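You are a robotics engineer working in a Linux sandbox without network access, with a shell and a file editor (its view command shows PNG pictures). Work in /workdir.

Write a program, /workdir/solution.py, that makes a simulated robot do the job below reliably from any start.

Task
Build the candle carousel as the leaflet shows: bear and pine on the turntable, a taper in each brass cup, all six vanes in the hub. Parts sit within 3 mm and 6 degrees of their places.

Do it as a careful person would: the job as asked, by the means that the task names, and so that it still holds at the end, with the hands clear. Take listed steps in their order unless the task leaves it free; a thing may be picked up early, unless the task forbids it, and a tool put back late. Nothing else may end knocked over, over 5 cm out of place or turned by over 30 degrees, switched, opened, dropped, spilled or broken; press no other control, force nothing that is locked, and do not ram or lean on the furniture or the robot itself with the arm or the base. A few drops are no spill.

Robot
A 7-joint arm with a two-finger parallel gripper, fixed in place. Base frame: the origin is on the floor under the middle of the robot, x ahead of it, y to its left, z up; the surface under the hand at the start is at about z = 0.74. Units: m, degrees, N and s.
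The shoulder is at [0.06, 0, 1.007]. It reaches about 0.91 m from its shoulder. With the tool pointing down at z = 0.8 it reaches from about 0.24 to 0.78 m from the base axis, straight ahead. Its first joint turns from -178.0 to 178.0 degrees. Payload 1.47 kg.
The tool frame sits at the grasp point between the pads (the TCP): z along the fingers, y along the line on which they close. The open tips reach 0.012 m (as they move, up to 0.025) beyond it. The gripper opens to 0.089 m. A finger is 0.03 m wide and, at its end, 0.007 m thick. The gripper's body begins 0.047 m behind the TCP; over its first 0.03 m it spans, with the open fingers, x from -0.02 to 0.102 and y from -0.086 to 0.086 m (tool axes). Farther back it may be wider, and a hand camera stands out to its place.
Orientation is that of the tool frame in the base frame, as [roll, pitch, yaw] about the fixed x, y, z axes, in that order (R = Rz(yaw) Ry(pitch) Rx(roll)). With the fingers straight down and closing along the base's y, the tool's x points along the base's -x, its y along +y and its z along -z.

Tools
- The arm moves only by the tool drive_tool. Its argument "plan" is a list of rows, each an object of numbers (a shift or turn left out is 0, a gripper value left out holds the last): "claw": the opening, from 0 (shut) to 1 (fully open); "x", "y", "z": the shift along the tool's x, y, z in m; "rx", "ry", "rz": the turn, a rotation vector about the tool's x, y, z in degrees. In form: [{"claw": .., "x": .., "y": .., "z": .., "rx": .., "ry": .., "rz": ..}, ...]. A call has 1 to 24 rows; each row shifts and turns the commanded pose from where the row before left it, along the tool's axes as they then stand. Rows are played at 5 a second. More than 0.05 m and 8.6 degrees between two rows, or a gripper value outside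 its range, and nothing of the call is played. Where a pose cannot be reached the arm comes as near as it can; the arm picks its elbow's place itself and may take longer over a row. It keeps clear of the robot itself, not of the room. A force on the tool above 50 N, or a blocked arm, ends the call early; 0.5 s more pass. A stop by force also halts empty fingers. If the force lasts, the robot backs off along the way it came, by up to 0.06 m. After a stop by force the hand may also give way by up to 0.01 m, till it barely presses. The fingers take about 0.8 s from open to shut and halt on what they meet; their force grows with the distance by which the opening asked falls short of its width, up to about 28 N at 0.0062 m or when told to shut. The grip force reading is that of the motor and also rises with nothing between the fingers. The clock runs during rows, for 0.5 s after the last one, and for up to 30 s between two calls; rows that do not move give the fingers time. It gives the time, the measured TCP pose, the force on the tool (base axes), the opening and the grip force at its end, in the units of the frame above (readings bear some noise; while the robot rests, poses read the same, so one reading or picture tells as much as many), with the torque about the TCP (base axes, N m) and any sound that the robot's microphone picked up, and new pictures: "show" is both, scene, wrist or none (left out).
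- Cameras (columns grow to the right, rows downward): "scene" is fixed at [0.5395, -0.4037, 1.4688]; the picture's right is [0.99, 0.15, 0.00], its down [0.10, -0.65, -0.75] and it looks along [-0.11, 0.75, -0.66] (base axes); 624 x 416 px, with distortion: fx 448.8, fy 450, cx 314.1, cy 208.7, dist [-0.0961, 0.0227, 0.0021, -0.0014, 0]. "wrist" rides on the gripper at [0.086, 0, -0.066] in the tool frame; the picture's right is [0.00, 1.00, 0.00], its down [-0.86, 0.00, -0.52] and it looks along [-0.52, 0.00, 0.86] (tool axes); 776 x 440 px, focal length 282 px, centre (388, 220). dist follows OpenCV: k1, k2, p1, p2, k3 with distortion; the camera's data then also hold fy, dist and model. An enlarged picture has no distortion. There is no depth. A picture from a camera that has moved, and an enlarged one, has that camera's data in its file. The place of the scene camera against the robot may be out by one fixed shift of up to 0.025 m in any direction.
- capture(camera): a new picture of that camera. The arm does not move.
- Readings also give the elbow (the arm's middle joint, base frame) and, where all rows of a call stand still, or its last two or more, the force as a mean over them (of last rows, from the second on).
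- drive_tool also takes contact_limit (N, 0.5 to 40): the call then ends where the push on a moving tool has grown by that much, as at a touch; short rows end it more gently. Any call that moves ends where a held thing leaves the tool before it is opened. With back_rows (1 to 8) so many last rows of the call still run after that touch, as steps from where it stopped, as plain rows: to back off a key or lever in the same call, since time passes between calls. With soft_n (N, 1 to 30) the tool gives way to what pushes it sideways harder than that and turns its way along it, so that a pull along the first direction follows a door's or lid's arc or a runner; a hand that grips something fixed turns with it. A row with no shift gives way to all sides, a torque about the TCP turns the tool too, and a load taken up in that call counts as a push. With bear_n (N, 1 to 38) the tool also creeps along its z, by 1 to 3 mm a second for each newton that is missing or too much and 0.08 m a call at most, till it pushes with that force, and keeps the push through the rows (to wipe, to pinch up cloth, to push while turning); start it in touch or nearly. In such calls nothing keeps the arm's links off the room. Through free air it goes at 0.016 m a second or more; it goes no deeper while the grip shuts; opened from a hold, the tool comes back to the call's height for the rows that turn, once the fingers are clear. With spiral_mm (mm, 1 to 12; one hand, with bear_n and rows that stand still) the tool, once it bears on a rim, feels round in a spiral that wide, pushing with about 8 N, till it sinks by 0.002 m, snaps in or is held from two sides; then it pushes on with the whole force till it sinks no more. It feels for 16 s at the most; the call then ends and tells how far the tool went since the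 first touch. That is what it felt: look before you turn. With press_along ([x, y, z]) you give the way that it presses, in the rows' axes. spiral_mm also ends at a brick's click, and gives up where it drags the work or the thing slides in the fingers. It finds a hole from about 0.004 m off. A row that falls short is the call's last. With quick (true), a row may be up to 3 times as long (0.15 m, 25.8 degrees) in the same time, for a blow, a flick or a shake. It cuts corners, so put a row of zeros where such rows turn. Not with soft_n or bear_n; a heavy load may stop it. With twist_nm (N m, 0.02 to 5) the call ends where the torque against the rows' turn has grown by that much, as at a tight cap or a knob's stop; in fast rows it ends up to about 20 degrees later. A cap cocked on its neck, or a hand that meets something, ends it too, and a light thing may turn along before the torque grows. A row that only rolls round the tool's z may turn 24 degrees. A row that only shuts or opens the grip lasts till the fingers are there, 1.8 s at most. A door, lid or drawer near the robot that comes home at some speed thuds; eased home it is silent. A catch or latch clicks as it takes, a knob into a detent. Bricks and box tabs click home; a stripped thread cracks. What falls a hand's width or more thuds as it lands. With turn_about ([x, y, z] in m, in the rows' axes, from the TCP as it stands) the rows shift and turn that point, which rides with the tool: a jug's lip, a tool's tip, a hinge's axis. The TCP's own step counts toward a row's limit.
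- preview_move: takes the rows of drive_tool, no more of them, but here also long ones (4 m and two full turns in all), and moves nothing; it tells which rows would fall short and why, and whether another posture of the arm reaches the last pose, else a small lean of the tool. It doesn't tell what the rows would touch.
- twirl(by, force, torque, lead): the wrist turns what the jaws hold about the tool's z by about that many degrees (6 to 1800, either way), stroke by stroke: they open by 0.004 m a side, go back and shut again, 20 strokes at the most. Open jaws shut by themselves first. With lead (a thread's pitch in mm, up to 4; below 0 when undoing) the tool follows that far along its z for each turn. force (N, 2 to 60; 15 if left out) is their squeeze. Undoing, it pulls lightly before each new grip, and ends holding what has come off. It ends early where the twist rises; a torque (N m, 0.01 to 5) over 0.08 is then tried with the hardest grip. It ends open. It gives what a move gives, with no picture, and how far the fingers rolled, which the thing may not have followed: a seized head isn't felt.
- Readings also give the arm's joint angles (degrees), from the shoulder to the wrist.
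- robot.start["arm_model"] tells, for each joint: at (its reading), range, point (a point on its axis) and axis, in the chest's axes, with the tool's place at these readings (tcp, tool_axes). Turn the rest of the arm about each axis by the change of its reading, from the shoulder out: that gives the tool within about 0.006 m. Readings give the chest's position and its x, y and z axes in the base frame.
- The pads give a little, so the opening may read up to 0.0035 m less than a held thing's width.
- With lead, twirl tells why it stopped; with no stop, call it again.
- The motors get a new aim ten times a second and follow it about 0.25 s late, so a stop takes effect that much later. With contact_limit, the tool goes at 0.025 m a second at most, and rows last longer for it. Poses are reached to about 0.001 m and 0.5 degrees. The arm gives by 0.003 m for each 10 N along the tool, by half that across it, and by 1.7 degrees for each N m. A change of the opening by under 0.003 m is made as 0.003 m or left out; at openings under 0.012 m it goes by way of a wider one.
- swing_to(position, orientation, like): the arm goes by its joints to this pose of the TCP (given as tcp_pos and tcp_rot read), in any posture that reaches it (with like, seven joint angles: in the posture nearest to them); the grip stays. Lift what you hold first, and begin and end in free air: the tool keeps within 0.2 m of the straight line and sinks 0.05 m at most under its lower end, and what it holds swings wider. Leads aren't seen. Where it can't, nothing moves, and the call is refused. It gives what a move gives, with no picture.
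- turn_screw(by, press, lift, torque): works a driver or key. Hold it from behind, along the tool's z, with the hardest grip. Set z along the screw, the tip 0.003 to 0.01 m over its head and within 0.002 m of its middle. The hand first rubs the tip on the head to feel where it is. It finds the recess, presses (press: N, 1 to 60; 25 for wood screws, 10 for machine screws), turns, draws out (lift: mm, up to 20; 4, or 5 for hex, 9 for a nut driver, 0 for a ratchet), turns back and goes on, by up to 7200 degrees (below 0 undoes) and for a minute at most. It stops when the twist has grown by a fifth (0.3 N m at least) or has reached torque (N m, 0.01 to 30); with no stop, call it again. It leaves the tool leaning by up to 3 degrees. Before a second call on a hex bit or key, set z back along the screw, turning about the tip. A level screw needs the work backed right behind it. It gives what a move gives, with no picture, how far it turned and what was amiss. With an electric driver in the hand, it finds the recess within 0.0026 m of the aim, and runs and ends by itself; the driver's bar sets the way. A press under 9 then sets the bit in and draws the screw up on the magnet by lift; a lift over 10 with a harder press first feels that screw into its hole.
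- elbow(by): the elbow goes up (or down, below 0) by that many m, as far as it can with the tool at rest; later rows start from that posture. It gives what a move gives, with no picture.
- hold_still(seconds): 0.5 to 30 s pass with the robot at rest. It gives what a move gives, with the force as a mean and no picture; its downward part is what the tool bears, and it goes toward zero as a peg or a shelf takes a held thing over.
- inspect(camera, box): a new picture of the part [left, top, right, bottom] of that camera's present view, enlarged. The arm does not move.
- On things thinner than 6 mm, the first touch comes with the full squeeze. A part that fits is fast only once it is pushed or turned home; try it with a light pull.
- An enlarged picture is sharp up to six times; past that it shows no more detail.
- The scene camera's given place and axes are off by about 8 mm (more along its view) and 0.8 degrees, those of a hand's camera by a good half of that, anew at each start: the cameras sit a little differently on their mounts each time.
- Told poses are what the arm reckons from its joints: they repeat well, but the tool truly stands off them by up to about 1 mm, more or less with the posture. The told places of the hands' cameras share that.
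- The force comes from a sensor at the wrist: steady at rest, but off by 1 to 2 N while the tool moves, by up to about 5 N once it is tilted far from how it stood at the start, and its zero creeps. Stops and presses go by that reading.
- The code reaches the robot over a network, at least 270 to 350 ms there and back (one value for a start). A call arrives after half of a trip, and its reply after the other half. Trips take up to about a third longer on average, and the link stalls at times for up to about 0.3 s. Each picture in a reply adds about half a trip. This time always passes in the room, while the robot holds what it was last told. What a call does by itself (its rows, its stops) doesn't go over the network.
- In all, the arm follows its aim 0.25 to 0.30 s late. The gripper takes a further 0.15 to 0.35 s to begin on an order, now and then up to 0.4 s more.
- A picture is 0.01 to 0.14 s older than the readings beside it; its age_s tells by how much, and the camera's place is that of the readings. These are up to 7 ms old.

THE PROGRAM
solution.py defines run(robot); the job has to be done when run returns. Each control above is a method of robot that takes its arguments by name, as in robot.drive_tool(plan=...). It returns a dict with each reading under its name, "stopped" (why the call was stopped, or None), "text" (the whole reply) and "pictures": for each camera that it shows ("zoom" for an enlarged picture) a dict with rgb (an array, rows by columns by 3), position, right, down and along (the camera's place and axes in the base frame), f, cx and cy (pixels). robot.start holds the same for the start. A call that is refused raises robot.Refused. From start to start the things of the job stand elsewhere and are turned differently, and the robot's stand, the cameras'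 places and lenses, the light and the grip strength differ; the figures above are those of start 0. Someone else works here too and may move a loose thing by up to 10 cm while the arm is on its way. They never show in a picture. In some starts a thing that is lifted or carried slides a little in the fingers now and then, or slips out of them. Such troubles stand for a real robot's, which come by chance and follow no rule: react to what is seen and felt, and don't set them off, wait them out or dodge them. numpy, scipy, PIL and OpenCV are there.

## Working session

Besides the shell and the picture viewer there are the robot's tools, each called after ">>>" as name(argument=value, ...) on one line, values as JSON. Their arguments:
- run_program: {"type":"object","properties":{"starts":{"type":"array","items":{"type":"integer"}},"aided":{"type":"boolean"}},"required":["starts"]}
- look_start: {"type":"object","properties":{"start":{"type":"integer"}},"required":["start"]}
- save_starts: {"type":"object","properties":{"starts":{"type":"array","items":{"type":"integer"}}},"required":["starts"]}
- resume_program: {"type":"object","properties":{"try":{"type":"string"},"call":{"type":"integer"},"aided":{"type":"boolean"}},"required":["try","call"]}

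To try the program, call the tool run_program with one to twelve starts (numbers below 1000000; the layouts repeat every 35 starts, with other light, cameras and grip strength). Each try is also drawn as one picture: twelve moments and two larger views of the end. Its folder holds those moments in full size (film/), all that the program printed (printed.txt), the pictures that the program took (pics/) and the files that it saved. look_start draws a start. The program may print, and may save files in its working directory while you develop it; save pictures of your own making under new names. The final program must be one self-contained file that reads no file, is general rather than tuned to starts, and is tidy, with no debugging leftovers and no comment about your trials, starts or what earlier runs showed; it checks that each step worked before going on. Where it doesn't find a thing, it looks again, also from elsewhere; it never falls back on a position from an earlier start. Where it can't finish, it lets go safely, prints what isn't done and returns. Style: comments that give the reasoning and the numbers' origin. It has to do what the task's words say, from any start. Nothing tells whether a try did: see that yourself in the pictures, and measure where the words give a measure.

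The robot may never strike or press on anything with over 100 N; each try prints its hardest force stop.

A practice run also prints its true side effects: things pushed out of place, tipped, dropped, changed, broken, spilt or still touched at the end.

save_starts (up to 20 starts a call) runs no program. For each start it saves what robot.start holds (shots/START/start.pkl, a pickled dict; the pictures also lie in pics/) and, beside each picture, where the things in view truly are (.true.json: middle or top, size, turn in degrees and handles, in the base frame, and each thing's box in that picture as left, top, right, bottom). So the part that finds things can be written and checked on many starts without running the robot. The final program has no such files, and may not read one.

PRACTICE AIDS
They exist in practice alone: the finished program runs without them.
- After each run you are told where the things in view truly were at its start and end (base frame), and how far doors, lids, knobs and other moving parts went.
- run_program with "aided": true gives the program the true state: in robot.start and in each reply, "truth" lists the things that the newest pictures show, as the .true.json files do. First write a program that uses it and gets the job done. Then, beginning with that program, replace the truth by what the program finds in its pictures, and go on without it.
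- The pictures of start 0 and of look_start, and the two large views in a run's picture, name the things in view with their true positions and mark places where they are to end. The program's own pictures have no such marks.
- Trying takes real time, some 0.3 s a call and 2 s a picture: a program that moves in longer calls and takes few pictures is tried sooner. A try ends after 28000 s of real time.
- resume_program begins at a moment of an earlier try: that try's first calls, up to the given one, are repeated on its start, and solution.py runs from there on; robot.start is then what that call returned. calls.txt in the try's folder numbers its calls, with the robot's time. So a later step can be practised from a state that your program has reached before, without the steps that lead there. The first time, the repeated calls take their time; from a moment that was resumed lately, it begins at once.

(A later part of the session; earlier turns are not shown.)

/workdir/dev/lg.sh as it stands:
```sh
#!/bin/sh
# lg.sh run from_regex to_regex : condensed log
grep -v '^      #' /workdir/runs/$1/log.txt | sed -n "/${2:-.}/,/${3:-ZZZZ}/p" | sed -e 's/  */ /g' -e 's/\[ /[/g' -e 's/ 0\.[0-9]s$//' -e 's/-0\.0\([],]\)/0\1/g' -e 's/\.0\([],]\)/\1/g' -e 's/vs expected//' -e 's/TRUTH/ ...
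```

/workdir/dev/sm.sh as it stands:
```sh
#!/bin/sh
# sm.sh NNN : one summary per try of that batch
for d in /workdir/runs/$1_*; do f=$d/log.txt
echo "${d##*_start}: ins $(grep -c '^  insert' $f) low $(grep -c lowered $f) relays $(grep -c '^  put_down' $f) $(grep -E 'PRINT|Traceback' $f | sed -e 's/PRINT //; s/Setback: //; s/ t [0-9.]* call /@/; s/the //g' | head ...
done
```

>>> run_program(starts=[474,483,460,466,488,457,462,471,477,485,467,464], aided=false)

```text
start 474: the program ran to its end; ended at 1046 s after 535 calls; force stops 0; side effects: none; picture: runs/035_start474/film.png
truly, at the start (base frame, m): carousel base middle [0.403, 0.34, 0.779], turned -130.0 degrees; carousel turntable middle [0.015, 0.627, 0.815], turned 32.0 degrees; fretwork bear middle [0.353, 0.548, 0.762], turned -135.0 degrees; fretwork pine middle [0.137, 0.677, 0.774], turned -95.0 degrees; beeswax taper middle [0.629, -0.04, 0.788], turned -48.0 degrees; beeswax taper middle [0.669, -0.003, 0.788], turned -48.0 degrees; beeswax taper middle [0.71, 0.034, 0.788], turned -48.0 degrees; vane hub middle [0.557, 0.045, 0.749], turned 175.0 degrees; carousel vane middle [0.158, 0.403, 0.763], turned 142.0 degrees; carousel vane middle [0.197, 0.454, 0.763], turned 142.0 degrees; carousel vane middle [0.079, 0.515, 0.747], turned 43.0 degrees; carousel vane middle [0.806, -0.015, 0.747], turned 42.0 degrees; carousel vane middle [0.632, 0.181, 0.747], turned -152.0 degrees; carousel vane middle [0.749, 0.205, 0.747], turned 51.0 degrees; vane holder middle [0.229, 0.43, 0.752], turned 142.0 degrees; vane holder middle [0.499, 0.173, 0.752], turned -45.0 degrees
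truly, at the end (base frame, m): carousel base middle [0.403, 0.34, 0.779], turned -130.0 degrees; carousel turntable middle [0.403, 0.339, 0.843], turned 136.0 degrees; fretwork bear middle [0.377, 0.369, 0.796], turned 47.0 degrees; fretwork pine middle [0.432, 0.312, 0.808], turned -135.0 degrees; beeswax taper middle [0.314, 0.308, 0.807], turned -177.0 degrees; beeswax taper middle [0.419, 0.432, 0.807], turned -87.0 degrees; beeswax taper middle [0.475, 0.279, 0.807], turned -119.0 degrees; vane hub middle [0.403, 0.339, 0.912], turned -45.0 degrees; carousel vane middle [0.471, 0.358, 0.921], turned 15.0 degrees; carousel vane middle [0.353, 0.389, 0.921], turned 135.0 degrees; carousel vane middle [0.453, 0.289, 0.921], turned -45.0 degrees; carousel vane middle [0.335, 0.32, 0.921], turned -165.0 degrees; carousel vane middle [0.385, 0.271, 0.921], turned -105.0 degrees; carousel vane middle [0.421, 0.408, 0.921], turned 75.0 degrees; vane holder middle [0.228, 0.429, 0.752], turned 142.0 degrees
The carousel is built.

start 483: the program ran to its end; ended at 1163 s after 587 calls; force stops 0; side effects: none; picture: runs/035_start483/film.png
truly, at the start (base frame, m): carousel base middle [0.309, 0.305, 0.779], turned -49.0 degrees; carousel turntable middle [0.009, 0.604, 0.815], turned -138.0 degrees; fretwork bear middle [0.279, 0.701, 0.762], turned 56.0 degrees; fretwork pine middle [0.173, 0.748, 0.774], turned -20.0 degrees; beeswax taper middle [0.531, -0.047, 0.788], turned -50.0 degrees; beeswax taper middle [0.573, -0.011, 0.788], turned -50.0 degrees; beeswax taper middle [0.615, 0.024, 0.788], turned -50.0 degrees; vane hub middle [0.737, 0.153, 0.749], turned -55.0 degrees; carousel vane middle [0.096, 0.415, 0.749],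 turned 38.0 degrees; carousel vane middle [0.222, 0.604, 0.747], turned -1.0 degrees; carousel vane middle [0.191, 0.502, 0.763], turned 135.0 degrees; carousel vane middle [0.446, 0.045, 0.747], turned 88.0 degrees; carousel vane middle [0.619, 0.162, 0.747], turned -116.0 degrees; carousel vane middle [0.348, 0.519, 0.747], turned 127.0 degrees; candle block middle [0.573, -0.011, 0.751], turned 40.0 degrees; vane holder middle [0.428, 0.173, 0.752], turned -45.0 degrees
truly, at the end (base frame, m): carousel base middle [0.309, 0.305, 0.779], turned -49.0 degrees; carousel turntable middle [0.309, 0.305, 0.843], turned -39.0 degrees; fretwork bear middle [0.337, 0.278, 0.796], turned -130.0 degrees; fretwork pine middle [0.278, 0.33, 0.808], turned 51.0 degrees; beeswax taper middle [0.327, 0.213, 0.807], turned -10.0 degrees; beeswax taper middle [0.221, 0.337, 0.807], turned 21.0 degrees; beeswax taper middle [0.381, 0.366, 0.807], turned 170.0 degrees; vane hub middle [0.309, 0.305, 0.912], turned 82.0 degrees; carousel vane middle [0.365, 0.261, 0.921], turned -38.0 degrees; carousel vane middle [0.299, 0.235, 0.921], turned -98.0 degrees; carousel vane middle [0.32, 0.375, 0.921], turned 82.0 degrees; carousel vane middle [0.254, 0.349, 0.921], turned 142.0 degrees; carousel vane middle [0.243, 0.279, 0.921], turned -158.0 degrees; carousel vane middle [0.375, 0.331, 0.921], turned 22.0 degrees; vane holder middle [0.172, 0.428, 0.752], turned 135.0 degrees
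The carousel is built.

start 460: the program ran to its end; ended at 1298 s after 626 calls; force stops 0; side effects: none; picture: runs/035_start460/film.png
truly, at the start (base frame, m): carousel base middle [0.513, 0.307, 0.779], turned -46.0 degrees; carousel turntable middle [0.127, 0.559, 0.815], turned -40.0 degrees; fretwork bear middle [0.287, 0.623, 0.762], turned -38.0 degrees; fretwork pine middle [0.277, 0.538, 0.774], turned 92.0 degrees; beeswax taper middle [0.742, -0.063, 0.788], turned -45.0 degrees; beeswax taper middle [0.781, -0.024, 0.788], turned -45.0 degrees; beeswax taper middle [0.82, 0.014, 0.788], turned -45.0 degrees; vane hub middle [0.923, -0.015, 0.749], turned -125.0 degrees; carousel vane middle [0.248, 0.418, 0.747], turned -154.0 degrees; carousel vane middle [0.479, 0.515, 0.747], turned 45.0 degrees; carousel vane middle [0.421, 0.561, 0.747], turned 49.0 degrees; carousel vane middle [0.638, 0.013, 0.747], turned -62.0 degrees; carousel vane middle [0.628, 0.13, 0.763], turned -43.0 degrees; carousel vane middle [0.765, 0.144, 0.747], turned -32.0 degrees; vane holder middle [0.599, 0.157, 0.752], turned -43.0 degrees; vane holder middle [0.35, 0.393, 0.752], turned 135.0 degrees
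truly, at the end (base frame, m): carousel base middle [0.513, 0.307, 0.779], turned -46.0 degrees; carousel turntable middle [0.513, 0.306, 0.843], turned -55.0 degrees; fretwork bear middle [0.532, 0.272, 0.796], turned -147.0 degrees; fretwork pine middle [0.491, 0.339, 0.808], turned 36.0 degrees; beeswax taper middle [0.536, 0.215, 0.807], turned -93.0 degrees; beeswax taper middle [0.423, 0.331, 0.807], turned -150.0 degrees; beeswax taper middle [0.58, 0.372, 0.807], turned -33.0 degrees; vane hub middle [0.513, 0.307, 0.912], turned 3.0 degrees; carousel vane middle [0.481, 0.243, 0.921], turned -117.0 degrees; carousel vane middle [0.552, 0.247, 0.921], turned -57.0 degrees; carousel vane middle [0.545, 0.37, 0.921], turned 63.0 degrees; carousel vane middle [0.442, 0.303, 0.921], turned -177.0 degrees; carousel vane middle [0.584, 0.31, 0.921], turned 3.0 degrees; carousel vane middle [0.474, 0.366, 0.921], turned 123.0 degrees; vane holder middle [0.35, 0.393, 0.752], turned 135.0 degrees; vane holder middle [0.599, 0.157, 0.752], turned -43.0 degrees
The carousel is built.

start 466: the program ran to its end; ended at 1470 s after 691 calls; force stops 0; side effects: none; picture: runs/035_start466/film.png
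truly, at the start (base frame, m): carousel base middle [0.396, 0.255, 0.779], turned -45.0 degrees; carousel turntable middle [0.028, 0.53, 0.815], turned -29.0 degrees; fretwork bear middle [0.164, 0.587, 0.762], turned 174.0 degrees; fretwork pine middle [0.188, 0.51, 0.774], turned -53.0 degrees; beeswax taper middle [0.671, -0.163, 0.788], turned -21.0 degrees; beeswax taper middle [0.69, -0.111, 0.788], turned -21.0 degrees; beeswax taper middle [0.71, -0.06, 0.788], turned -21.0 degrees; vane hub middle [0.57, 0.05, 0.749], turned -51.0 degrees; carousel vane middle [0.317, 0.682, 0.747], turned 125.0 degrees; carousel vane middle [0.365, 0.469, 0.747], turned -172.0 degrees; carousel vane middle [0.252, 0.437, 0.763], turned 125.0 degrees; carousel vane middle [0.426, 0.017, 0.746], turned 0.0 degrees; carousel vane middle [0.72, 0.099, 0.747], turned -70.0 degrees; carousel vane middle [0.639, 0.212, 0.747], turned -79.0 degrees; vane holder middle [0.222, 0.367, 0.752], turned 125.0 degrees; carousel leaflet middle [0.625, 0.546, 0.873], turned -36.0 degrees
truly, at the end (base frame, m): carousel base middle [0.396, 0.255, 0.779], turned -45.0 degrees; carousel turntable middle [0.396, 0.255, 0.843], turned 130.0 degrees; fretwork bear middle [0.419, 0.222, 0.796], turned -141.0 degrees; fretwork pine middle [0.371, 0.285, 0.808], turned -144.0 degrees; beeswax taper middle [0.306, 0.279, 0.807], turned 26.0 degrees; beeswax taper middle [0.463, 0.322, 0.807], turned 79.0 degrees; beeswax taper middle [0.421, 0.164, 0.807], turned 148.0 degrees; vane hub middle [0.397, 0.255, 0.912], turned 68.0 degrees; carousel vane middle [0.353, 0.311, 0.921], turned 128.0 degrees; carousel vane middle [0.326, 0.246, 0.921], turned -172.0 degrees; carousel vane middle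 [0.37, 0.189, 0.921], turned -112.0 degrees; carousel vane middle [0.423, 0.321, 0.921], turned 68.0 degrees; carousel vane middle [0.44, 0.199, 0.921], turned -52.0 degrees; carousel vane middle [0.467, 0.265, 0.921], turned 8.0 degrees; vane holder middle [0.222, 0.367, 0.752], turned 125.0 degrees; carousel leaflet middle [0.625, 0.546, 0.873], turned -36.0 degrees
The carousel is built.

start 488: the program ran to its end; ended at 1129 s after 554 calls; force stops 0; side effects: none; picture: runs/035_start488/film.png
truly, at the start (base frame, m): carousel base middle [0.451, 0.228, 0.779], turned 134.0 degrees; carousel turntable middle [0.103, 0.61, 0.815], turned 164.0 degrees; fretwork bear middle [0.237, 0.568, 0.762], turned -29.0 degrees; fretwork pine middle [0.476, 0.435, 0.774], turned -86.0 degrees; beeswax taper middle [0.707, -0.117, 0.788], turned -58.0 degrees; beeswax taper middle [0.754, -0.089, 0.788], turned -58.0 degrees; beeswax taper middle [0.801, -0.06, 0.788], turned -58.0 degrees; vane hub middle [0.691, -0.008, 0.749], turned 130.0 degrees; carousel vane middle [0.13, 0.391, 0.747], turned 93.0 degrees; carousel vane middle [0.324, 0.434, 0.748], turned 41.0 degrees; carousel vane middle [0.395, 0.575, 0.747], turned 153.0 degrees; carousel vane middle [0.553, 0.012, 0.763], turned -42.0 degrees; carousel vane middle [0.72, 0.219, 0.747], turned 120.0 degrees; carousel vane middle [0.767, 0.119, 0.747], turned 52.0 degrees; vane holder middle [0.305, 0.35, 0.752], turned 140.0 degrees
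truly, at the end (base frame, m): carousel base middle [0.451, 0.228, 0.779], turned 134.0 degrees; carousel turntable middle [0.451, 0.228, 0.843], turned -64.0 degrees; fretwork bear middle [0.465, 0.191, 0.796], turned -154.0 degrees; fretwork pine middle [0.434, 0.264, 0.808], turned -154.0 degrees; beeswax taper middle [0.43, 0.319, 0.807], turned 134.0 degrees; beeswax taper middle [0.542, 0.2, 0.807], turned -166.0 degrees; beeswax taper middle [0.383, 0.163, 0.807], turned -166.0 degrees; vane hub middle [0.451, 0.228, 0.912], turned -119.0 degrees; carousel vane middle [0.414, 0.289, 0.921], turned 121.0 degrees; carousel vane middle [0.417, 0.166, 0.921], turned -119.0 degrees; carousel vane middle [0.38, 0.227, 0.921], turned -179.0 degrees; carousel vane middle [0.485, 0.291, 0.921], turned 61.0 degrees; carousel vane middle [0.488, 0.168, 0.921], turned -59.0 degrees; carousel vane middle [0.522, 0.23, 0.921], turned 1.0 degrees; vane holder middle [0.305, 0.35, 0.752], turned 140.0 degrees
The carousel is built.

start 457: the program ran to its end; ended at 1220 s after 603 calls; force stops 0; side effects: none; picture: runs/035_start457/film.png
truly, at the start (base frame, m): carousel base middle [0.349, 0.347, 0.779], turned 136.0 degrees; carousel turntable middle [-0.055, 0.593, 0.815], turned 108.0 degrees; fretwork bear middle [0.067, 0.647, 0.762], turned 85.0 degrees; fretwork pine middle [0.155, 0.727, 0.774], turned 68.0 degrees; beeswax taper middle [0.546, -0.021, 0.788], turned -47.0 degrees; beeswax taper middle [0.586, 0.017, 0.788], turned -47.0 degrees; beeswax taper middle [0.626, 0.055, 0.788], turned -47.0 degrees; vane hub middle [0.77, 0.023, 0.749], turned -143.0 degrees; carousel vane middle [0.095, 0.426, 0.763], turned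 137.0 degrees; carousel vane middle [0.204, 0.628, 0.747], turned 107.0 degrees; carousel vane middle [0.184, 0.521, 0.763], turned 137.0 degrees; carousel vane middle [0.557, 0.099, 0.747], turned 39.0 degrees; carousel vane middle [0.446, 0.121, 0.749], turned 38.0 degrees; carousel vane middle [0.544, 0.28, 0.747], turned 82.0 degrees; vane holder middle [0.168, 0.446, 0.752], turned 137.0 degrees
truly, at the end (base frame, m): carousel base middle [0.39, 0.38, 0.779], turned 139.0 degrees; carousel turntable middle [0.39, 0.38, 0.843], turned -42.0 degrees; fretwork bear middle [0.417, 0.351, 0.796], turned -132.0 degrees; fretwork pine middle [0.361, 0.407, 0.808], turned -132.0 degrees; beeswax taper middle [0.482, 0.362, 0.807], turned 31.0 degrees; beeswax taper middle [0.36, 0.469, 0.807], turned -56.0 degrees; beeswax taper middle [0.328, 0.309, 0.807], turned 31.0 degrees; vane hub middle [0.39, 0.38, 0.912], turned 21.0 degrees; carousel vane middle [0.335, 0.425, 0.921], turned 141.0 degrees; carousel vane middle [0.324, 0.355, 0.921], turned -159.0 degrees; carousel vane middle [0.456, 0.405, 0.921], turned 21.0 degrees; carousel vane middle [0.379, 0.31, 0.921], turned -99.0 degrees; carousel vane middle [0.401, 0.45, 0.921], turned 81.0 degrees; carousel vane middle [0.445, 0.335, 0.921], turned -39.0 degrees; vane holder middle [0.428, 0.173, 0.752], turned -45.0 degrees; vane holder middle [0.168, 0.446, 0.752], turned 137.0 degrees
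The carousel is built.

start 462: the program ran to its end; ended at 1201 s after 584 calls; force stops 0; side effects: none; picture: runs/035_start462/film.png
truly, at the start (base frame, m): carousel base middle [0.334, 0.207, 0.779], turned 49.0 degrees; carousel turntable middle [0.032, 0.522, 0.815], turned 57.0 degrees; fretwork bear middle [0.329, 0.586, 0.762], turned 105.0 degrees; fretwork pine middle [0.377, 0.525, 0.774], turned -72.0 degrees; beeswax taper middle [0.688, -0.012, 0.788], turned -67.0 degrees; beeswax taper middle [0.738, 0.01, 0.788], turned -67.0 degrees; beeswax taper middle [0.789, 0.031, 0.788], turned -67.0 degrees; vane hub middle [0.602, -0.057, 0.749], turned -27.0 degrees; carousel vane middle [0.13, 0.425, 0.747], turned 20.0 degrees; carousel vane middle [0.206, 0.751, 0.747], turned 72.0 degrees; carousel vane middle [0.289, 0.425, 0.751], turned -161.0 degrees; carousel vane middle [0.468, 0.007, 0.763], turned -49.0 degrees; carousel vane middle [0.702, 0.159, 0.747], turned -7.0 degrees; carousel vane middle [0.617, 0.249, 0.747], turned -94.0 degrees; vane holder middle [0.243, 0.358, 0.752], turned 135.0 degrees
truly, at the end (base frame, m): carousel base middle [0.334, 0.207, 0.779], turned 49.0 degrees; carousel turntable middle [0.335, 0.207, 0.843], turned -57.0 degrees; fretwork bear middle [0.353, 0.172, 0.796], turned -146.0 degrees; fretwork pine middle [0.313, 0.24, 0.808], turned 34.0 degrees; beeswax taper middle [0.316, 0.115, 0.807], turned -18.0 degrees; beeswax taper middle [0.422, 0.238, 0.807], turned 76.0 degrees; beeswax taper middle [0.263, 0.268, 0.807], turned -171.0 degrees; vane hub middle [0.335, 0.207, 0.912], turned 132.0 degrees; carousel vane middle [0.358, 0.274, 0.921], turned 72.0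 degrees; carousel vane middle [0.313, 0.139, 0.921], turned -108.0 degrees; carousel vane middle [0.405, 0.221, 0.921], turned 12.0 degrees; carousel vane middle [0.382, 0.154, 0.921], turned -48.0 degrees; carousel vane middle [0.266, 0.192, 0.921], turned -168.0 degrees; carousel vane middle [0.288, 0.26, 0.921], turned 132.0 degrees; vane holder middle [0.491, 0.079, 0.752], turned -50.0 degrees; carousel leaflet middle [0.676, 0.469, 0.873], turned -37.0 degrees
The carousel is built.

start 471: the program ran to its end; ended at 1860 s after 913 calls; force stops 0; side effects: none; picture: runs/035_start471/film.png
truly, at the start (base frame, m): carousel base middle [0.472, 0.315, 0.779], turned -46.0 degrees; carousel turntable middle [0.291, 0.775, 0.815], turned 96.0 degrees; fretwork pine middle [0.463, 0.534, 0.774], turned 107.0 degrees; beeswax taper middle [0.726, 0.052, 0.788], turned -42.0 degrees; beeswax taper middle [0.764, 0.092, 0.788], turned -42.0 degrees; beeswax taper middle [0.801, 0.133, 0.788], turned -42.0 degrees; vane hub middle [0.766, 0.324, 0.749], turned 116.0 degrees; carousel vane middle [0.231, 0.427, 0.763], turned 130.0 degrees; carousel vane middle [0.281, 0.469, 0.763], turned 130.0 degrees; carousel vane middle [0.331, 0.51, 0.763], turned 130.0 degrees; carousel vane middle [0.535, 0.088, 0.749], turned 7.0 degrees; carousel vane middle [0.713, 0.248, 0.747], turned -69.0 degrees; carousel vane middle [0.64, 0.154, 0.749], turned -147.0 degrees; vane holder middle [0.58, 0.167, 0.752], turned -47.0 degrees; vane holder middle [0.307, 0.438, 0.752], turned 130.0 degrees
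truly, at the end (base frame, m): carousel base middle [0.541, 0.377, 0.779], turned -47.0 degrees; carousel turntable middle [0.542, 0.377, 0.843], turned -42.0 degrees; fretwork bear middle [0.568, 0.347, 0.796], turned -133.0 degrees; fretwork pine middle [0.512, 0.403, 0.808], turned 48.0 degrees; beeswax taper middle [0.563, 0.286, 0.807], turned -149.0 degrees; beeswax taper middle [0.61, 0.441, 0.807], turned -30.0 degrees; beeswax taper middle [0.452, 0.404, 0.807], turned 149.0 degrees; vane hub middle [0.542, 0.377, 0.912], turned 127.0 degrees; carousel vane middle [0.569, 0.443, 0.921], turned 67.0 degrees; carousel vane middle [0.585, 0.321, 0.921], turned -53.0 degrees; carousel vane middle [0.471, 0.368, 0.921], turned -173.0 degrees; carousel vane middle [0.515, 0.311, 0.921], turned -113.0 degrees; carousel vane middle [0.498, 0.433, 0.921], turned 127.0 degrees; carousel vane middle [0.612, 0.386, 0.921], turned 7.0 degrees; vane holder middle [0.306, 0.438, 0.752], turned 130.0 degrees
The carousel is built.

start 477: the program ran to its end; ended at 1213 s after 618 calls; force stops 0; side effects: none; picture: runs/035_start477/film.png
truly, at the start (base frame, m): carousel base middle [0.412, 0.257, 0.779], turned -46.0 degrees; carousel turntable middle [0.189, 0.583, 0.815], turned -39.0 degrees; fretwork bear middle [0.283, 0.683, 0.762], turned 166.0 degrees; fretwork pine middle [0.394, 0.625, 0.774], turned -12.0 degrees; beeswax taper middle [0.754, -0.059, 0.788], turned -14.0 degrees; beeswax taper middle [0.768, -0.006, 0.788], turned -14.0 degrees; beeswax taper middle [0.782, 0.047, 0.788], turned -14.0 degrees; vane hub middle [0.622, 0.016, 0.749], turned 141.0 degrees; carousel vane middle [0.228, 0.361, 0.752], turned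 38.0 degrees; carousel vane middle [0.316, 0.465, 0.748], turned -17.0 degrees; carousel vane middle [0.496, 0.459, 0.747], turned -54.0 degrees; carousel vane middle [0.516, 0.064, 0.763], turned -45.0 degrees; carousel vane middle [0.562, 0.11, 0.763], turned -45.0 degrees; carousel vane middle [0.695, 0.232, 0.747], turned 17.0 degrees; vane holder middle [0.534, 0.138, 0.752], turned -45.0 degrees; candle block middle [0.768, -0.006, 0.751], turned 76.0 degrees
truly, at the end (base frame, m): carousel base middle [0.412, 0.257, 0.779], turned -46.0 degrees; carousel turntable middle [0.412, 0.257, 0.843], turned 124.0 degrees; fretwork bear middle [0.431, 0.223, 0.796], turned -147.0 degrees; fretwork pine middle [0.39, 0.29, 0.808], turned -145.0 degrees; beeswax taper middle [0.433, 0.166, 0.807], turned -61.0 degrees; beeswax taper middle [0.48, 0.321, 0.807], turned 27.0 degrees; beeswax taper middle [0.322, 0.283, 0.807], turned -120.0 degrees; vane hub middle [0.412, 0.257, 0.912], turned -114.0 degrees; carousel vane middle [0.453, 0.2, 0.921], turned -54.0 degrees; carousel vane middle [0.482, 0.265, 0.921], turned 6.0 degrees; carousel vane middle [0.382, 0.193, 0.921], turned -114.0 degrees; carousel vane middle [0.341, 0.25, 0.921], turned -174.0 degrees; carousel vane middle [0.37, 0.315, 0.921], turned 126.0 degrees; carousel vane middle [0.441, 0.322, 0.921], turned 66.0 degrees; vane holder middle [0.283, 0.375, 0.752], turned 132.0 degrees
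The carousel is built.

start 485: the program ran to its end; ended at 1461 s after 673 calls; force stops 0; side effects: none; picture: runs/035_start485/film.png
truly, at the start (base frame, m): carousel base middle [0.393, 0.039, 0.779], turned -87.0 degrees; carousel turntable middle [0.339, 0.476, 0.815], turned -114.0 degrees; fretwork bear middle [0.5, 0.563, 0.762], turned 109.0 degrees; fretwork pine middle [0.515, 0.427, 0.774], turned 72.0 degrees; beeswax taper middle [0.404, -0.389, 0.788], turned -89.0 degrees; beeswax taper middle [0.459, -0.388, 0.788], turned -89.0 degrees; beeswax taper middle [0.514, -0.387, 0.788], turned -89.0 degrees; vane hub middle [0.564, -0.303, 0.749], turned 161.0 degrees; carousel vane middle [0.553, 0.235, 0.747], turned -156.0 degrees; carousel vane middle [0.353, 0.273, 0.763], turned 101.0 degrees; carousel vane middle [0.63, 0.339, 0.747], turned 165.0 degrees; carousel vane middle [0.575, -0.17, 0.747], turned -125.0 degrees; carousel vane middle [0.306, -0.22, 0.753], turned 120.0 degrees; carousel vane middle [0.565, -0.028, 0.747], turned 87.0 degrees; vane holder middle [0.371, -0.159, 0.752], turned -99.0 degrees; candle block middle [0.459, -0.388, 0.751], turned 1.0 degrees
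truly, at the end (base frame, m): carousel base middle [0.393, 0.039, 0.779], turned -87.0 degrees; carousel turntable middle [0.393, 0.038, 0.843], turned 97.0 degrees; fretwork bear middle [0.394, -0.001, 0.796], turned -174.0 degrees; fretwork pine middle [0.389, 0.078, 0.808], turned -173.0 degrees; beeswax taper middle [0.487, 0.043, 0.807], turned 65.0 degrees; beeswax taper middle [0.35, -0.045, 0.807], turned -57.0 degrees; beeswax taper middle [0.342, 0.117, 0.807], turned -28.0 degrees; vane hub middle [0.393, 0.038, 0.912], turned -79.0 degrees; carousel vane middle [0.407, -0.031, 0.921], turned -79.0 degrees; carousel vane middle [0.447, 0.085, 0.921], turned 41.0 degrees; carousel vane middle [0.326, 0.061, 0.921], turned 161.0 degrees; carousel vane middle [0.379, 0.108, 0.921], turned 101.0 degrees; carousel vane middle [0.339, -0.008, 0.921], turned -139.0 degrees; carousel vane middle [0.46, 0.015, 0.921], turned -19.0 degrees; vane holder middle [0.371, -0.159, 0.752], turned -99.0 degrees; candle block middle [0.459, -0.388, 0.751], turned 1.0 degrees
The carousel is built.

start 467: the program ran to its end; ended at 1599 s after 777 calls; force stops 0; side effects: none; picture: runs/035_start467/film.png
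truly, at the start (base frame, m): carousel base middle [0.486, 0.338, 0.779], turned 135.0 degrees; carousel turntable middle [0.107, 0.535, 0.815], turned 130.0 degrees; fretwork bear middle [0.127, 0.684, 0.762], turned 166.0 degrees; fretwork pine middle [0.263, 0.673, 0.774], turned -74.0 degrees; beeswax taper middle [0.678, -0.109, 0.788], turned -40.0 degrees; beeswax taper middle [0.713, -0.067, 0.788], turned -40.0 degrees; beeswax taper middle [0.748, -0.024, 0.788], turned -40.0 degrees; vane hub middle [0.601, -0.025, 0.749], turned -42.0 degrees; carousel vane middle [0.259, 0.408, 0.763], turned 135.0 degrees; carousel vane middle [0.305, 0.454, 0.763], turned 135.0 degrees; carousel vane middle [0.313, 0.587, 0.747], turned -30.0 degrees; carousel vane middle [0.425, 0.098, 0.754], turned 90.0 degrees; carousel vane middle [0.642, 0.223, 0.747], turned 103.0 degrees; carousel vane middle [0.656, 0.061, 0.747], turned -35.0 degrees; vane holder middle [0.534, 0.138, 0.752], turned -45.0 degrees; vane holder middle [0.333, 0.426, 0.752], turned 135.0 degrees
truly, at the end (base frame, m): carousel base middle [0.486, 0.338, 0.779], turned 135.0 degrees; carousel turntable middle [0.486, 0.338, 0.843], turned -55.0 degrees; fretwork bear middle [0.506, 0.303, 0.796], turned -145.0 degrees; fretwork pine middle [0.463, 0.37, 0.808], turned 37.0 degrees; beeswax taper middle [0.577, 0.312, 0.807], turned -111.0 degrees; beeswax taper middle [0.42, 0.272, 0.807], turned 64.0 degrees; beeswax taper middle [0.463, 0.428, 0.807], turned -176.0 degrees; vane hub middle [0.486, 0.338, 0.912], turned 70.0 degrees; carousel vane middle [0.511, 0.404, 0.921], turned 70.0 degrees; carousel vane middle [0.531, 0.283, 0.921], turned -50.0 degrees; carousel vane middle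 [0.441, 0.392, 0.921], turned 130.0 degrees; carousel vane middle [0.461, 0.271, 0.921], turned -110.0 degrees; carousel vane middle [0.556, 0.349, 0.921], turned 10.0 degrees; carousel vane middle [0.416, 0.326, 0.921], turned -170.0 degrees; vane holder middle [0.534, 0.138, 0.752], turned -45.0 degrees
The carousel is built.

start 464: the program ran to its end; ended at 1373 s after 673 calls; force stops 0; side effects: none; picture: runs/035_start464/film.png
truly, at the start (base frame, m): carousel base middle [0.38, 0.37, 0.779], turned -46.0 degrees; carousel turntable middle [0.004, 0.707, 0.815], turned 113.0 degrees; fretwork bear middle [0.16, 0.576, 0.762], turned 173.0 degrees; fretwork pine middle [0.455, 0.526, 0.774], turned 66.0 degrees; beeswax taper middle [0.671, 0.073, 0.788], turned -54.0 degrees; beeswax taper middle [0.716, 0.105, 0.788], turned -54.0 degrees; beeswax taper middle [0.76, 0.138, 0.788], turned -54.0 degrees; vane hub middle [0.541, 0.029, 0.749], turned -54.0 degrees; carousel vane middle [0.264, 0.259, 0.747], turned -53.0 degrees; carousel vane middle [0.225, 0.492, 0.757], turned -121.0 degrees; carousel vane middle [0.131, 0.82, 0.747], turned 123.0 degrees; carousel vane middle [0.442, 0.117, 0.749], turned -8.0 degrees; carousel vane middle [0.524, 0.198, 0.751], turned 167.0 degrees; carousel vane middle [0.59, 0.298, 0.747], turned 124.0 degrees; vane holder middle [0.463, 0.208, 0.752], turned -45.0 degrees; candle block middle [0.716, 0.105, 0.751], turned 36.0 degrees
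truly, at the end (base frame, m): carousel base middle [0.38, 0.37, 0.779], turned -46.0 degrees; carousel turntable middle [0.38, 0.37, 0.843], turned -42.0 degrees; fretwork bear middle [0.406, 0.341, 0.796], turned -133.0 degrees; fretwork pine middle [0.35, 0.397, 0.808], turned 48.0 degrees; beeswax taper middle [0.402, 0.278, 0.807], turned -10.0 degrees; beeswax taper middle [0.448, 0.435, 0.807], turned -41.0 degrees; beeswax taper middle [0.29, 0.397, 0.807], turned 19.0 degrees; vane hub middle [0.379, 0.37, 0.912], turned 142.0 degrees; carousel vane middle [0.314, 0.344, 0.921], turned -158.0 degrees; carousel vane middle [0.435, 0.327, 0.921], turned -38.0 degrees; carousel vane middle [0.324, 0.414, 0.921], turned 142.0 degrees; carousel vane middle [0.445, 0.397, 0.921], turned 22.0 degrees; carousel vane middle [0.389, 0.441, 0.921], turned 82.0 degrees; carousel vane middle [0.37, 0.3, 0.921], turned -98.0 degrees; vane holder middle [0.463, 0.208, 0.752], turned -45.0 degrees; vane holder middle [0.22, 0.457, 0.752], turned 131.0 degrees
The carousel is built.
```

```bash
cd /workdir; dev/sm.sh 035 2>&1 | cut -c1-420
```

```text
457: ins 13 low 13 relays 1 base did not stand still while camera was measured against it.@45;The carousel is built.@603;
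460: ins 13 low 14 relays 2 a turntable is no longer where it was.@50;The carousel is built.@626;
462: ins 13 low 13 relays 0 vane slipped out of fingers.@477;The carousel is built.@584;
464: ins 14 low 14 relays 3 seat of taper has moved.@304;a vane is no longer where it was.@479;The carousel is built.@673;
466: ins 13 low 19 relays 4 a turntable is no longer where it was.@49;vane slipped out of fingers.@509;The carousel is built.@691;
467: ins 14 low 22 relays 4 bear slipped out of fingers.@93;bear does not go into its seat.@201;The carousel is built.@777;
471: ins 15 low 28 relays 5 base did not stand still while camera was measured against it.@47;turntable slipped out of fingers.@108;turntable does not go into its seat.@208;seat of bear has moved.@349;The carousel is built.@913;
474: ins 13 low 13 relays 1 The carousel is built.@535;
477: ins 13 low 13 relays 2 a turntable is no longer where it was.@50;The carousel is built.@618;
483: ins 13 low 13 relays 3 The carousel is built.@587;
485: ins 13 low 13 relays 3 fingers did not shut on bear.@116;The carousel is built.@673;
488: ins 13 low 13 relays 1 The carousel is built.@554;
```

```bash
cd /workdir && dev/lg.sh 035_start471 95 260 2>&1 | cut -c1-170 | grep -v "settled\|inspect" | head -120
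```

```text
 search vane effort0 +6 6s ['[692.9,295.8,753.2] [-34.2,8.6,-69.1]','[682.2,184.2,751.8] [-48,4.8,-146.6]','[364.2,471.7,764.2] [-0.5,4.7,129.8]','[31
PRINT Setback: the base did not stand still while the camera was measured against it. t 110.9 call 47
SURVEY t 115.7
 calibrated [-1.3,-0.2,5.6] [0.1,0.3,-0.1] 
 refit turntable s0.59 seen3.3/10 moved [0.1 -0.1 0.1] 1.0deg 2.6s
 refit hub s0.63 seen4.8/10 moved [0.1 0.3 0.1] 0.4deg
 refit taper s0.57 seen3.7/10 moved [-0.1 0.4 0.6] 0.3deg
 refit taper s0.59 seen3.6/10 moved [-0.1 0. 0.9] 0.3deg
 refit taper s0.65 seen3.6/10 moved [0. -0.1 1.1] 0.2deg
 refit vane holder s0.74 seen2.9/10 moved [0.1 0. 0.1] 0.1deg
 refit vane holder s0.73 seen4.0/10 moved [0.1 -0.1 0. ] 0.0deg
 refit candle block s0.69 seen4.1/10 moved [0.1 -0.1 0.2] 0.1deg
 refit bear s0.53 seen3.0/10 moved [0.1 0.2 -0.1] 0.3deg
 refit pine s0.59 seen3.9/10 moved [0.1 0.1 -0.1] 0.4deg
 refit vane s0.80 seen4.3/10 moved [0.1 -0. 0.3] 0.1deg
 refit vane s0.78 seen4.3/10 moved [0.2 -0.1 0.1] 0.6deg
 refit vane s0.80 seen3.2/10 moved [0.4 0. 0. ] 0.4deg
 refit vane s0.79 seen2.4/10 moved [0.2 -0.1 0.6] 0.5deg
 refit vane s0.65 seen4.4/10 moved [-0. 0.3 -0.4] 2.0deg 1.7s
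 refit vane s0.76 seen2.5/10 moved [0.2 0.1 1.1] 0.8deg
 search leaflet effort0 +1 3s ['[680.1,622,740] [0,0,-36]']
 calibrated near [-1.2,-0.1,5.7] [0.1,0.3,-0.2]
 surveyed 24s missing [] strangers 0
STEP turntable t 200.4 call 90
 plan turntable cost 0.8 1.6s grasp [-4.6,1.7,165.4] [180,-30,-20] w10.0 seat [541,377.9,768] [0,0,128.1]
 study turntable [291.5,775.7,740.3] [0,0,98.8]
 refit turntable s0.66 seen3.5/4 moved [-0.1 -0.1 0.1] 0.1deg
 plan turntable cost 0.8 0.2s grasp [-4.6,1.7,165.4] [180,-30,-20] w10.0 seat [541,377.9,768] [0,0,128.1]
 take
 refit turntable s0.67 seen4.2/5 moved [-0. -0.1 0.1] 0.2deg
PRINT Setback: the turntable slipped out of the fingers. t 232.2 call 108
SURVEY t 236.4
 refit base s0.57 seen3.7/9 moved [0. -0. -0.] 0.1deg 2.3s
 AUDIT
 refit base s0.68 seen2.7/3 moved [-0.1 0.3 0. ] 0.1deg
 refit hub s0.66 seen5.0/9 moved [0. 0.2 -0. ] 0.1deg
 refit taper s0.60 seen3.8/9 moved [0.1 0.5 0.3] 0.1deg
 refit taper s0.62 seen3.8/9 moved [0.2 0.1 0.2] 0.4deg
 refit taper s0.70 seen3.0/9 moved [0.1 0.4 0.1] 0.1deg
 refit vane holder s0.68 seen2.8/9 moved [0.4 -0.3 0.1] 0.1deg
 refit vane holder s0.76 seen3.6/9 moved [-0.2 0.1 0.2] 0.1deg
 refit candle block s0.68 seen4.0/9 moved [0.2 0.3 0.1] 0.1deg
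 refit bear s0.46 seen3.5/9 moved [-0.3 -0.6 -0. ] 0.0deg
 refit pine s0.56 seen3.8/9 moved [-0. -0.1 0. ] 0.8deg
 refit vane s0.77 seen4.5/9 moved [-0.1 -0. 0.3] 0.4deg
 refit vane s0.77 seen4.1/9 moved [-0.4 0.3 0.2] 0.3deg
 refit vane s0.85 seen3.0/9 moved [-0.2 0.1 -0.3] 0.1deg
 refit vane s0.82 seen2.9/9 moved [-0.1 0. -0.9] 0.6deg
 refit vane s0.72 seen4.3/9 moved [-0. -0.4 0.6] 1.6deg
 refit vane s0.74 seen2.8/9 moved [0.1 -0.3 -2.1] 1.5deg
 search leaflet effort0 +1 2s ['[680.1,622,740] [0,0,-36]']
 search turntable effort0 +1 10s ['[291.2,775,740.1] [0,0,-82.6]']
 surveyed 25s missing [] strangers 0
STEP turntable t 278.5 call 135
 plan turntable cost 0.9 0.2s grasp [4.9,0,165.4] [180,30,0] w10.0 seat [541,378,768] [0,0,128.2]
 study turntable [291.2,775,740.1] [0,0,-82.6]
 refit turntable s0.66 seen3.5/4 moved [0.2 -0.3 0.2] 2.0deg
 plan turntable cost 0.8 0.2s grasp [4.9,0,165.4] [180,30,0] w10.0 seat [541,378,768] [0,0,128.2]
 take
 refit turntable s0.69 seen4.3/5 moved [0. -0. 0.1] 0.1deg
 hold turntable s0.65 seen0.78  [0,0,-0.3] [0,0,0.1] 
 plan turntable cost 0.2 0.1s grasp [4.6,0,165.2] [-179.9,30,0.1] w10.0 seat [541,378,768] [0,0,128.2]
 approach
 find_carousel
 hold turntable s0.31 seen0.78  [0.8,-0.1,0.1] [-0.3,-2.3,0.1] 
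 refit base s0.74 seen0.3/1 moved [-0.4 -0.1 -0. ] 0.1deg
 hold turntable s0.27 seen0.78  [0.6,-0.1,0.2] [-0.3,-1.4,0.1] 
 refit base s0.80 seen0.3/1 moved [0. 0.1 -0. ] 0.1deg
 hold turntable s0.30 seen0.78  [0.6,-0.1,0.1] [-0.4,-1.7,0.2] 
 refit base s0.73 seen0.6/2 moved [-0.1 0. -0.1] 0.0deg
 insert
 lowered: touched True short [0.6 -0. 52.3]
 hold turntable s0.32 seen0.78  [0.4,-0.1,0.1] [-0.2,-1.1,0.1] 
 refit base s0.66 seen0.4/1 moved [-0.4 0.2 -0. ] 0.0deg
 lowered: touched True short [0.3 0.4 52.4]
 hold turntable s0.32 seen0.79  [0.7,-0.1,0.1] [-0.3,-2.1,0.1] 
 refit base s0.71 seen0.3/1 moved [0.5 -0.1 -0. ] 0.1deg
 lowered: touched True short [0.5 -0.3 51.8]
 hold turntable s0.33 seen0.78  [0.3,-0.1,-0.1] [-0.2,-1.2,0.2] 
 refit base s0.65 seen0.4/1 moved [-0.5 0.4 -0. ] 0.2deg
 lowered: touched True short [0.6 0.2 52.3]
 hold turntable s0.30 seen0.78  [0.5,-0.1,0] [-0.2,-1.3,0.1] 
 refit base s0.73 seen0.3/1 moved [0.1 -0.3 0. ] 0.1deg
 lowered: touched True short [0.4 -0.2 52.8]
 hold turntable s0.32 seen0.78  [0.6,0,0.1] [0,-1.8,0] 
 refit base s0.69 seen0.3/1 moved [0.2 0.4 -0. ] 0.0deg
 lowered: touched True short [0.7 0. 51.7]
 hold turntable s0.33 seen0.78  [0.5,0,0] [-0.1,-1.6,0] 
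 refit base s0.67 seen0.4/1 moved [0.2 -0.5 -0. ] 0.2deg
 lowered: touched True short [0.7 0.1 51.7]
 hold turntable s0.32 seen0.78  [0.6,0,0] [0,-1.8,0] 
 refit base s0.73 seen0.3/1 moved [-0.3 0. -0. ] 0.1deg
 lowered: touched True short [1.1 -0.2 52.1]
 hold turntable s0.69 seen0.78  [3.4,0.3,-2] [0.6,-6.9,0.2] SLID 
 refit base s0.80 seen0.3/1 moved [-0.2 0.3 0. ] 0.2deg
PRINT Setback: the turntable does not go into its seat. t 408.2 call 208
 plan turntable cost 9.5 0.9s grasp [0.8,0.3,165] [179.5,23.1,0.3] w10.0 TABLE [140,540.1,740] [0,0,90]
 put_down
SURVEY t 430.7
 refit base s0.56 seen4.0/10 moved [-0. 0. -0.] 0.3deg 2.3s
 AUDIT
 refit base s0.68 seen2.6/3 moved [-0.1 0.1 0.1] 0.2deg
 refit hub s0.65 seen5.0/10 moved [0. -0. -0.1] 0.2deg
 refit taper s0.65 seen3.7/10 moved [-0.1 0.3 0.1] 0.2deg
 refit taper s0.60 seen3.6/10 moved [-0.2 0.1 -0. ] 0.3deg
 refit taper s0.67 seen2.4/10 moved [0.2 -0. -0.2] 0.1deg
 refit vane holder s0.73 seen3.8/10 moved [-0.3 0.1 -0.1] 0.1deg
 refit vane holder s0.74 seen3.7/10 moved [0.3 0. -0.2] 0.0deg
 refit candle block s0.67 seen3.9/10 moved [-0. -0.2 0. ] 0.1deg
 refit bear s0.47 seen3.6/10 moved [0.2 0.3 -0. ] 0.4deg
 refit pine s0.58 seen3.8/10 moved [0.1 0.1 -0. ] 0.6deg
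 refit vane s0.76 seen4.3/10 moved [0. 0.1 -0.4] 0.4deg
 refit vane s0.79 seen4.0/10 moved [0.2 -0.2 -0.4] 0.3deg
 refit vane s0.80 seen3.7/10 moved [0.1 0. 0.7] 0.7deg
 refit vane s0.78 seen3.6/10 moved [0.2 0.2 0.8] 0.6deg
 refit vane s0.72 seen3.5/10 moved [0.2 0.3 -0.7] 1.5deg
 refit vane s0.70 seen2.9/10 moved [-0.1 0.1 1.5] 1.3deg
 refit turntable s0.64 seen3.1/10 moved [0.3 0.2 0.1] 1.7deg 2.7s
 search leaflet effort0 +1 2s ['[680.1,622,740] [0,0,-36]']
 surveyed 19s missing [] strangers 0
```

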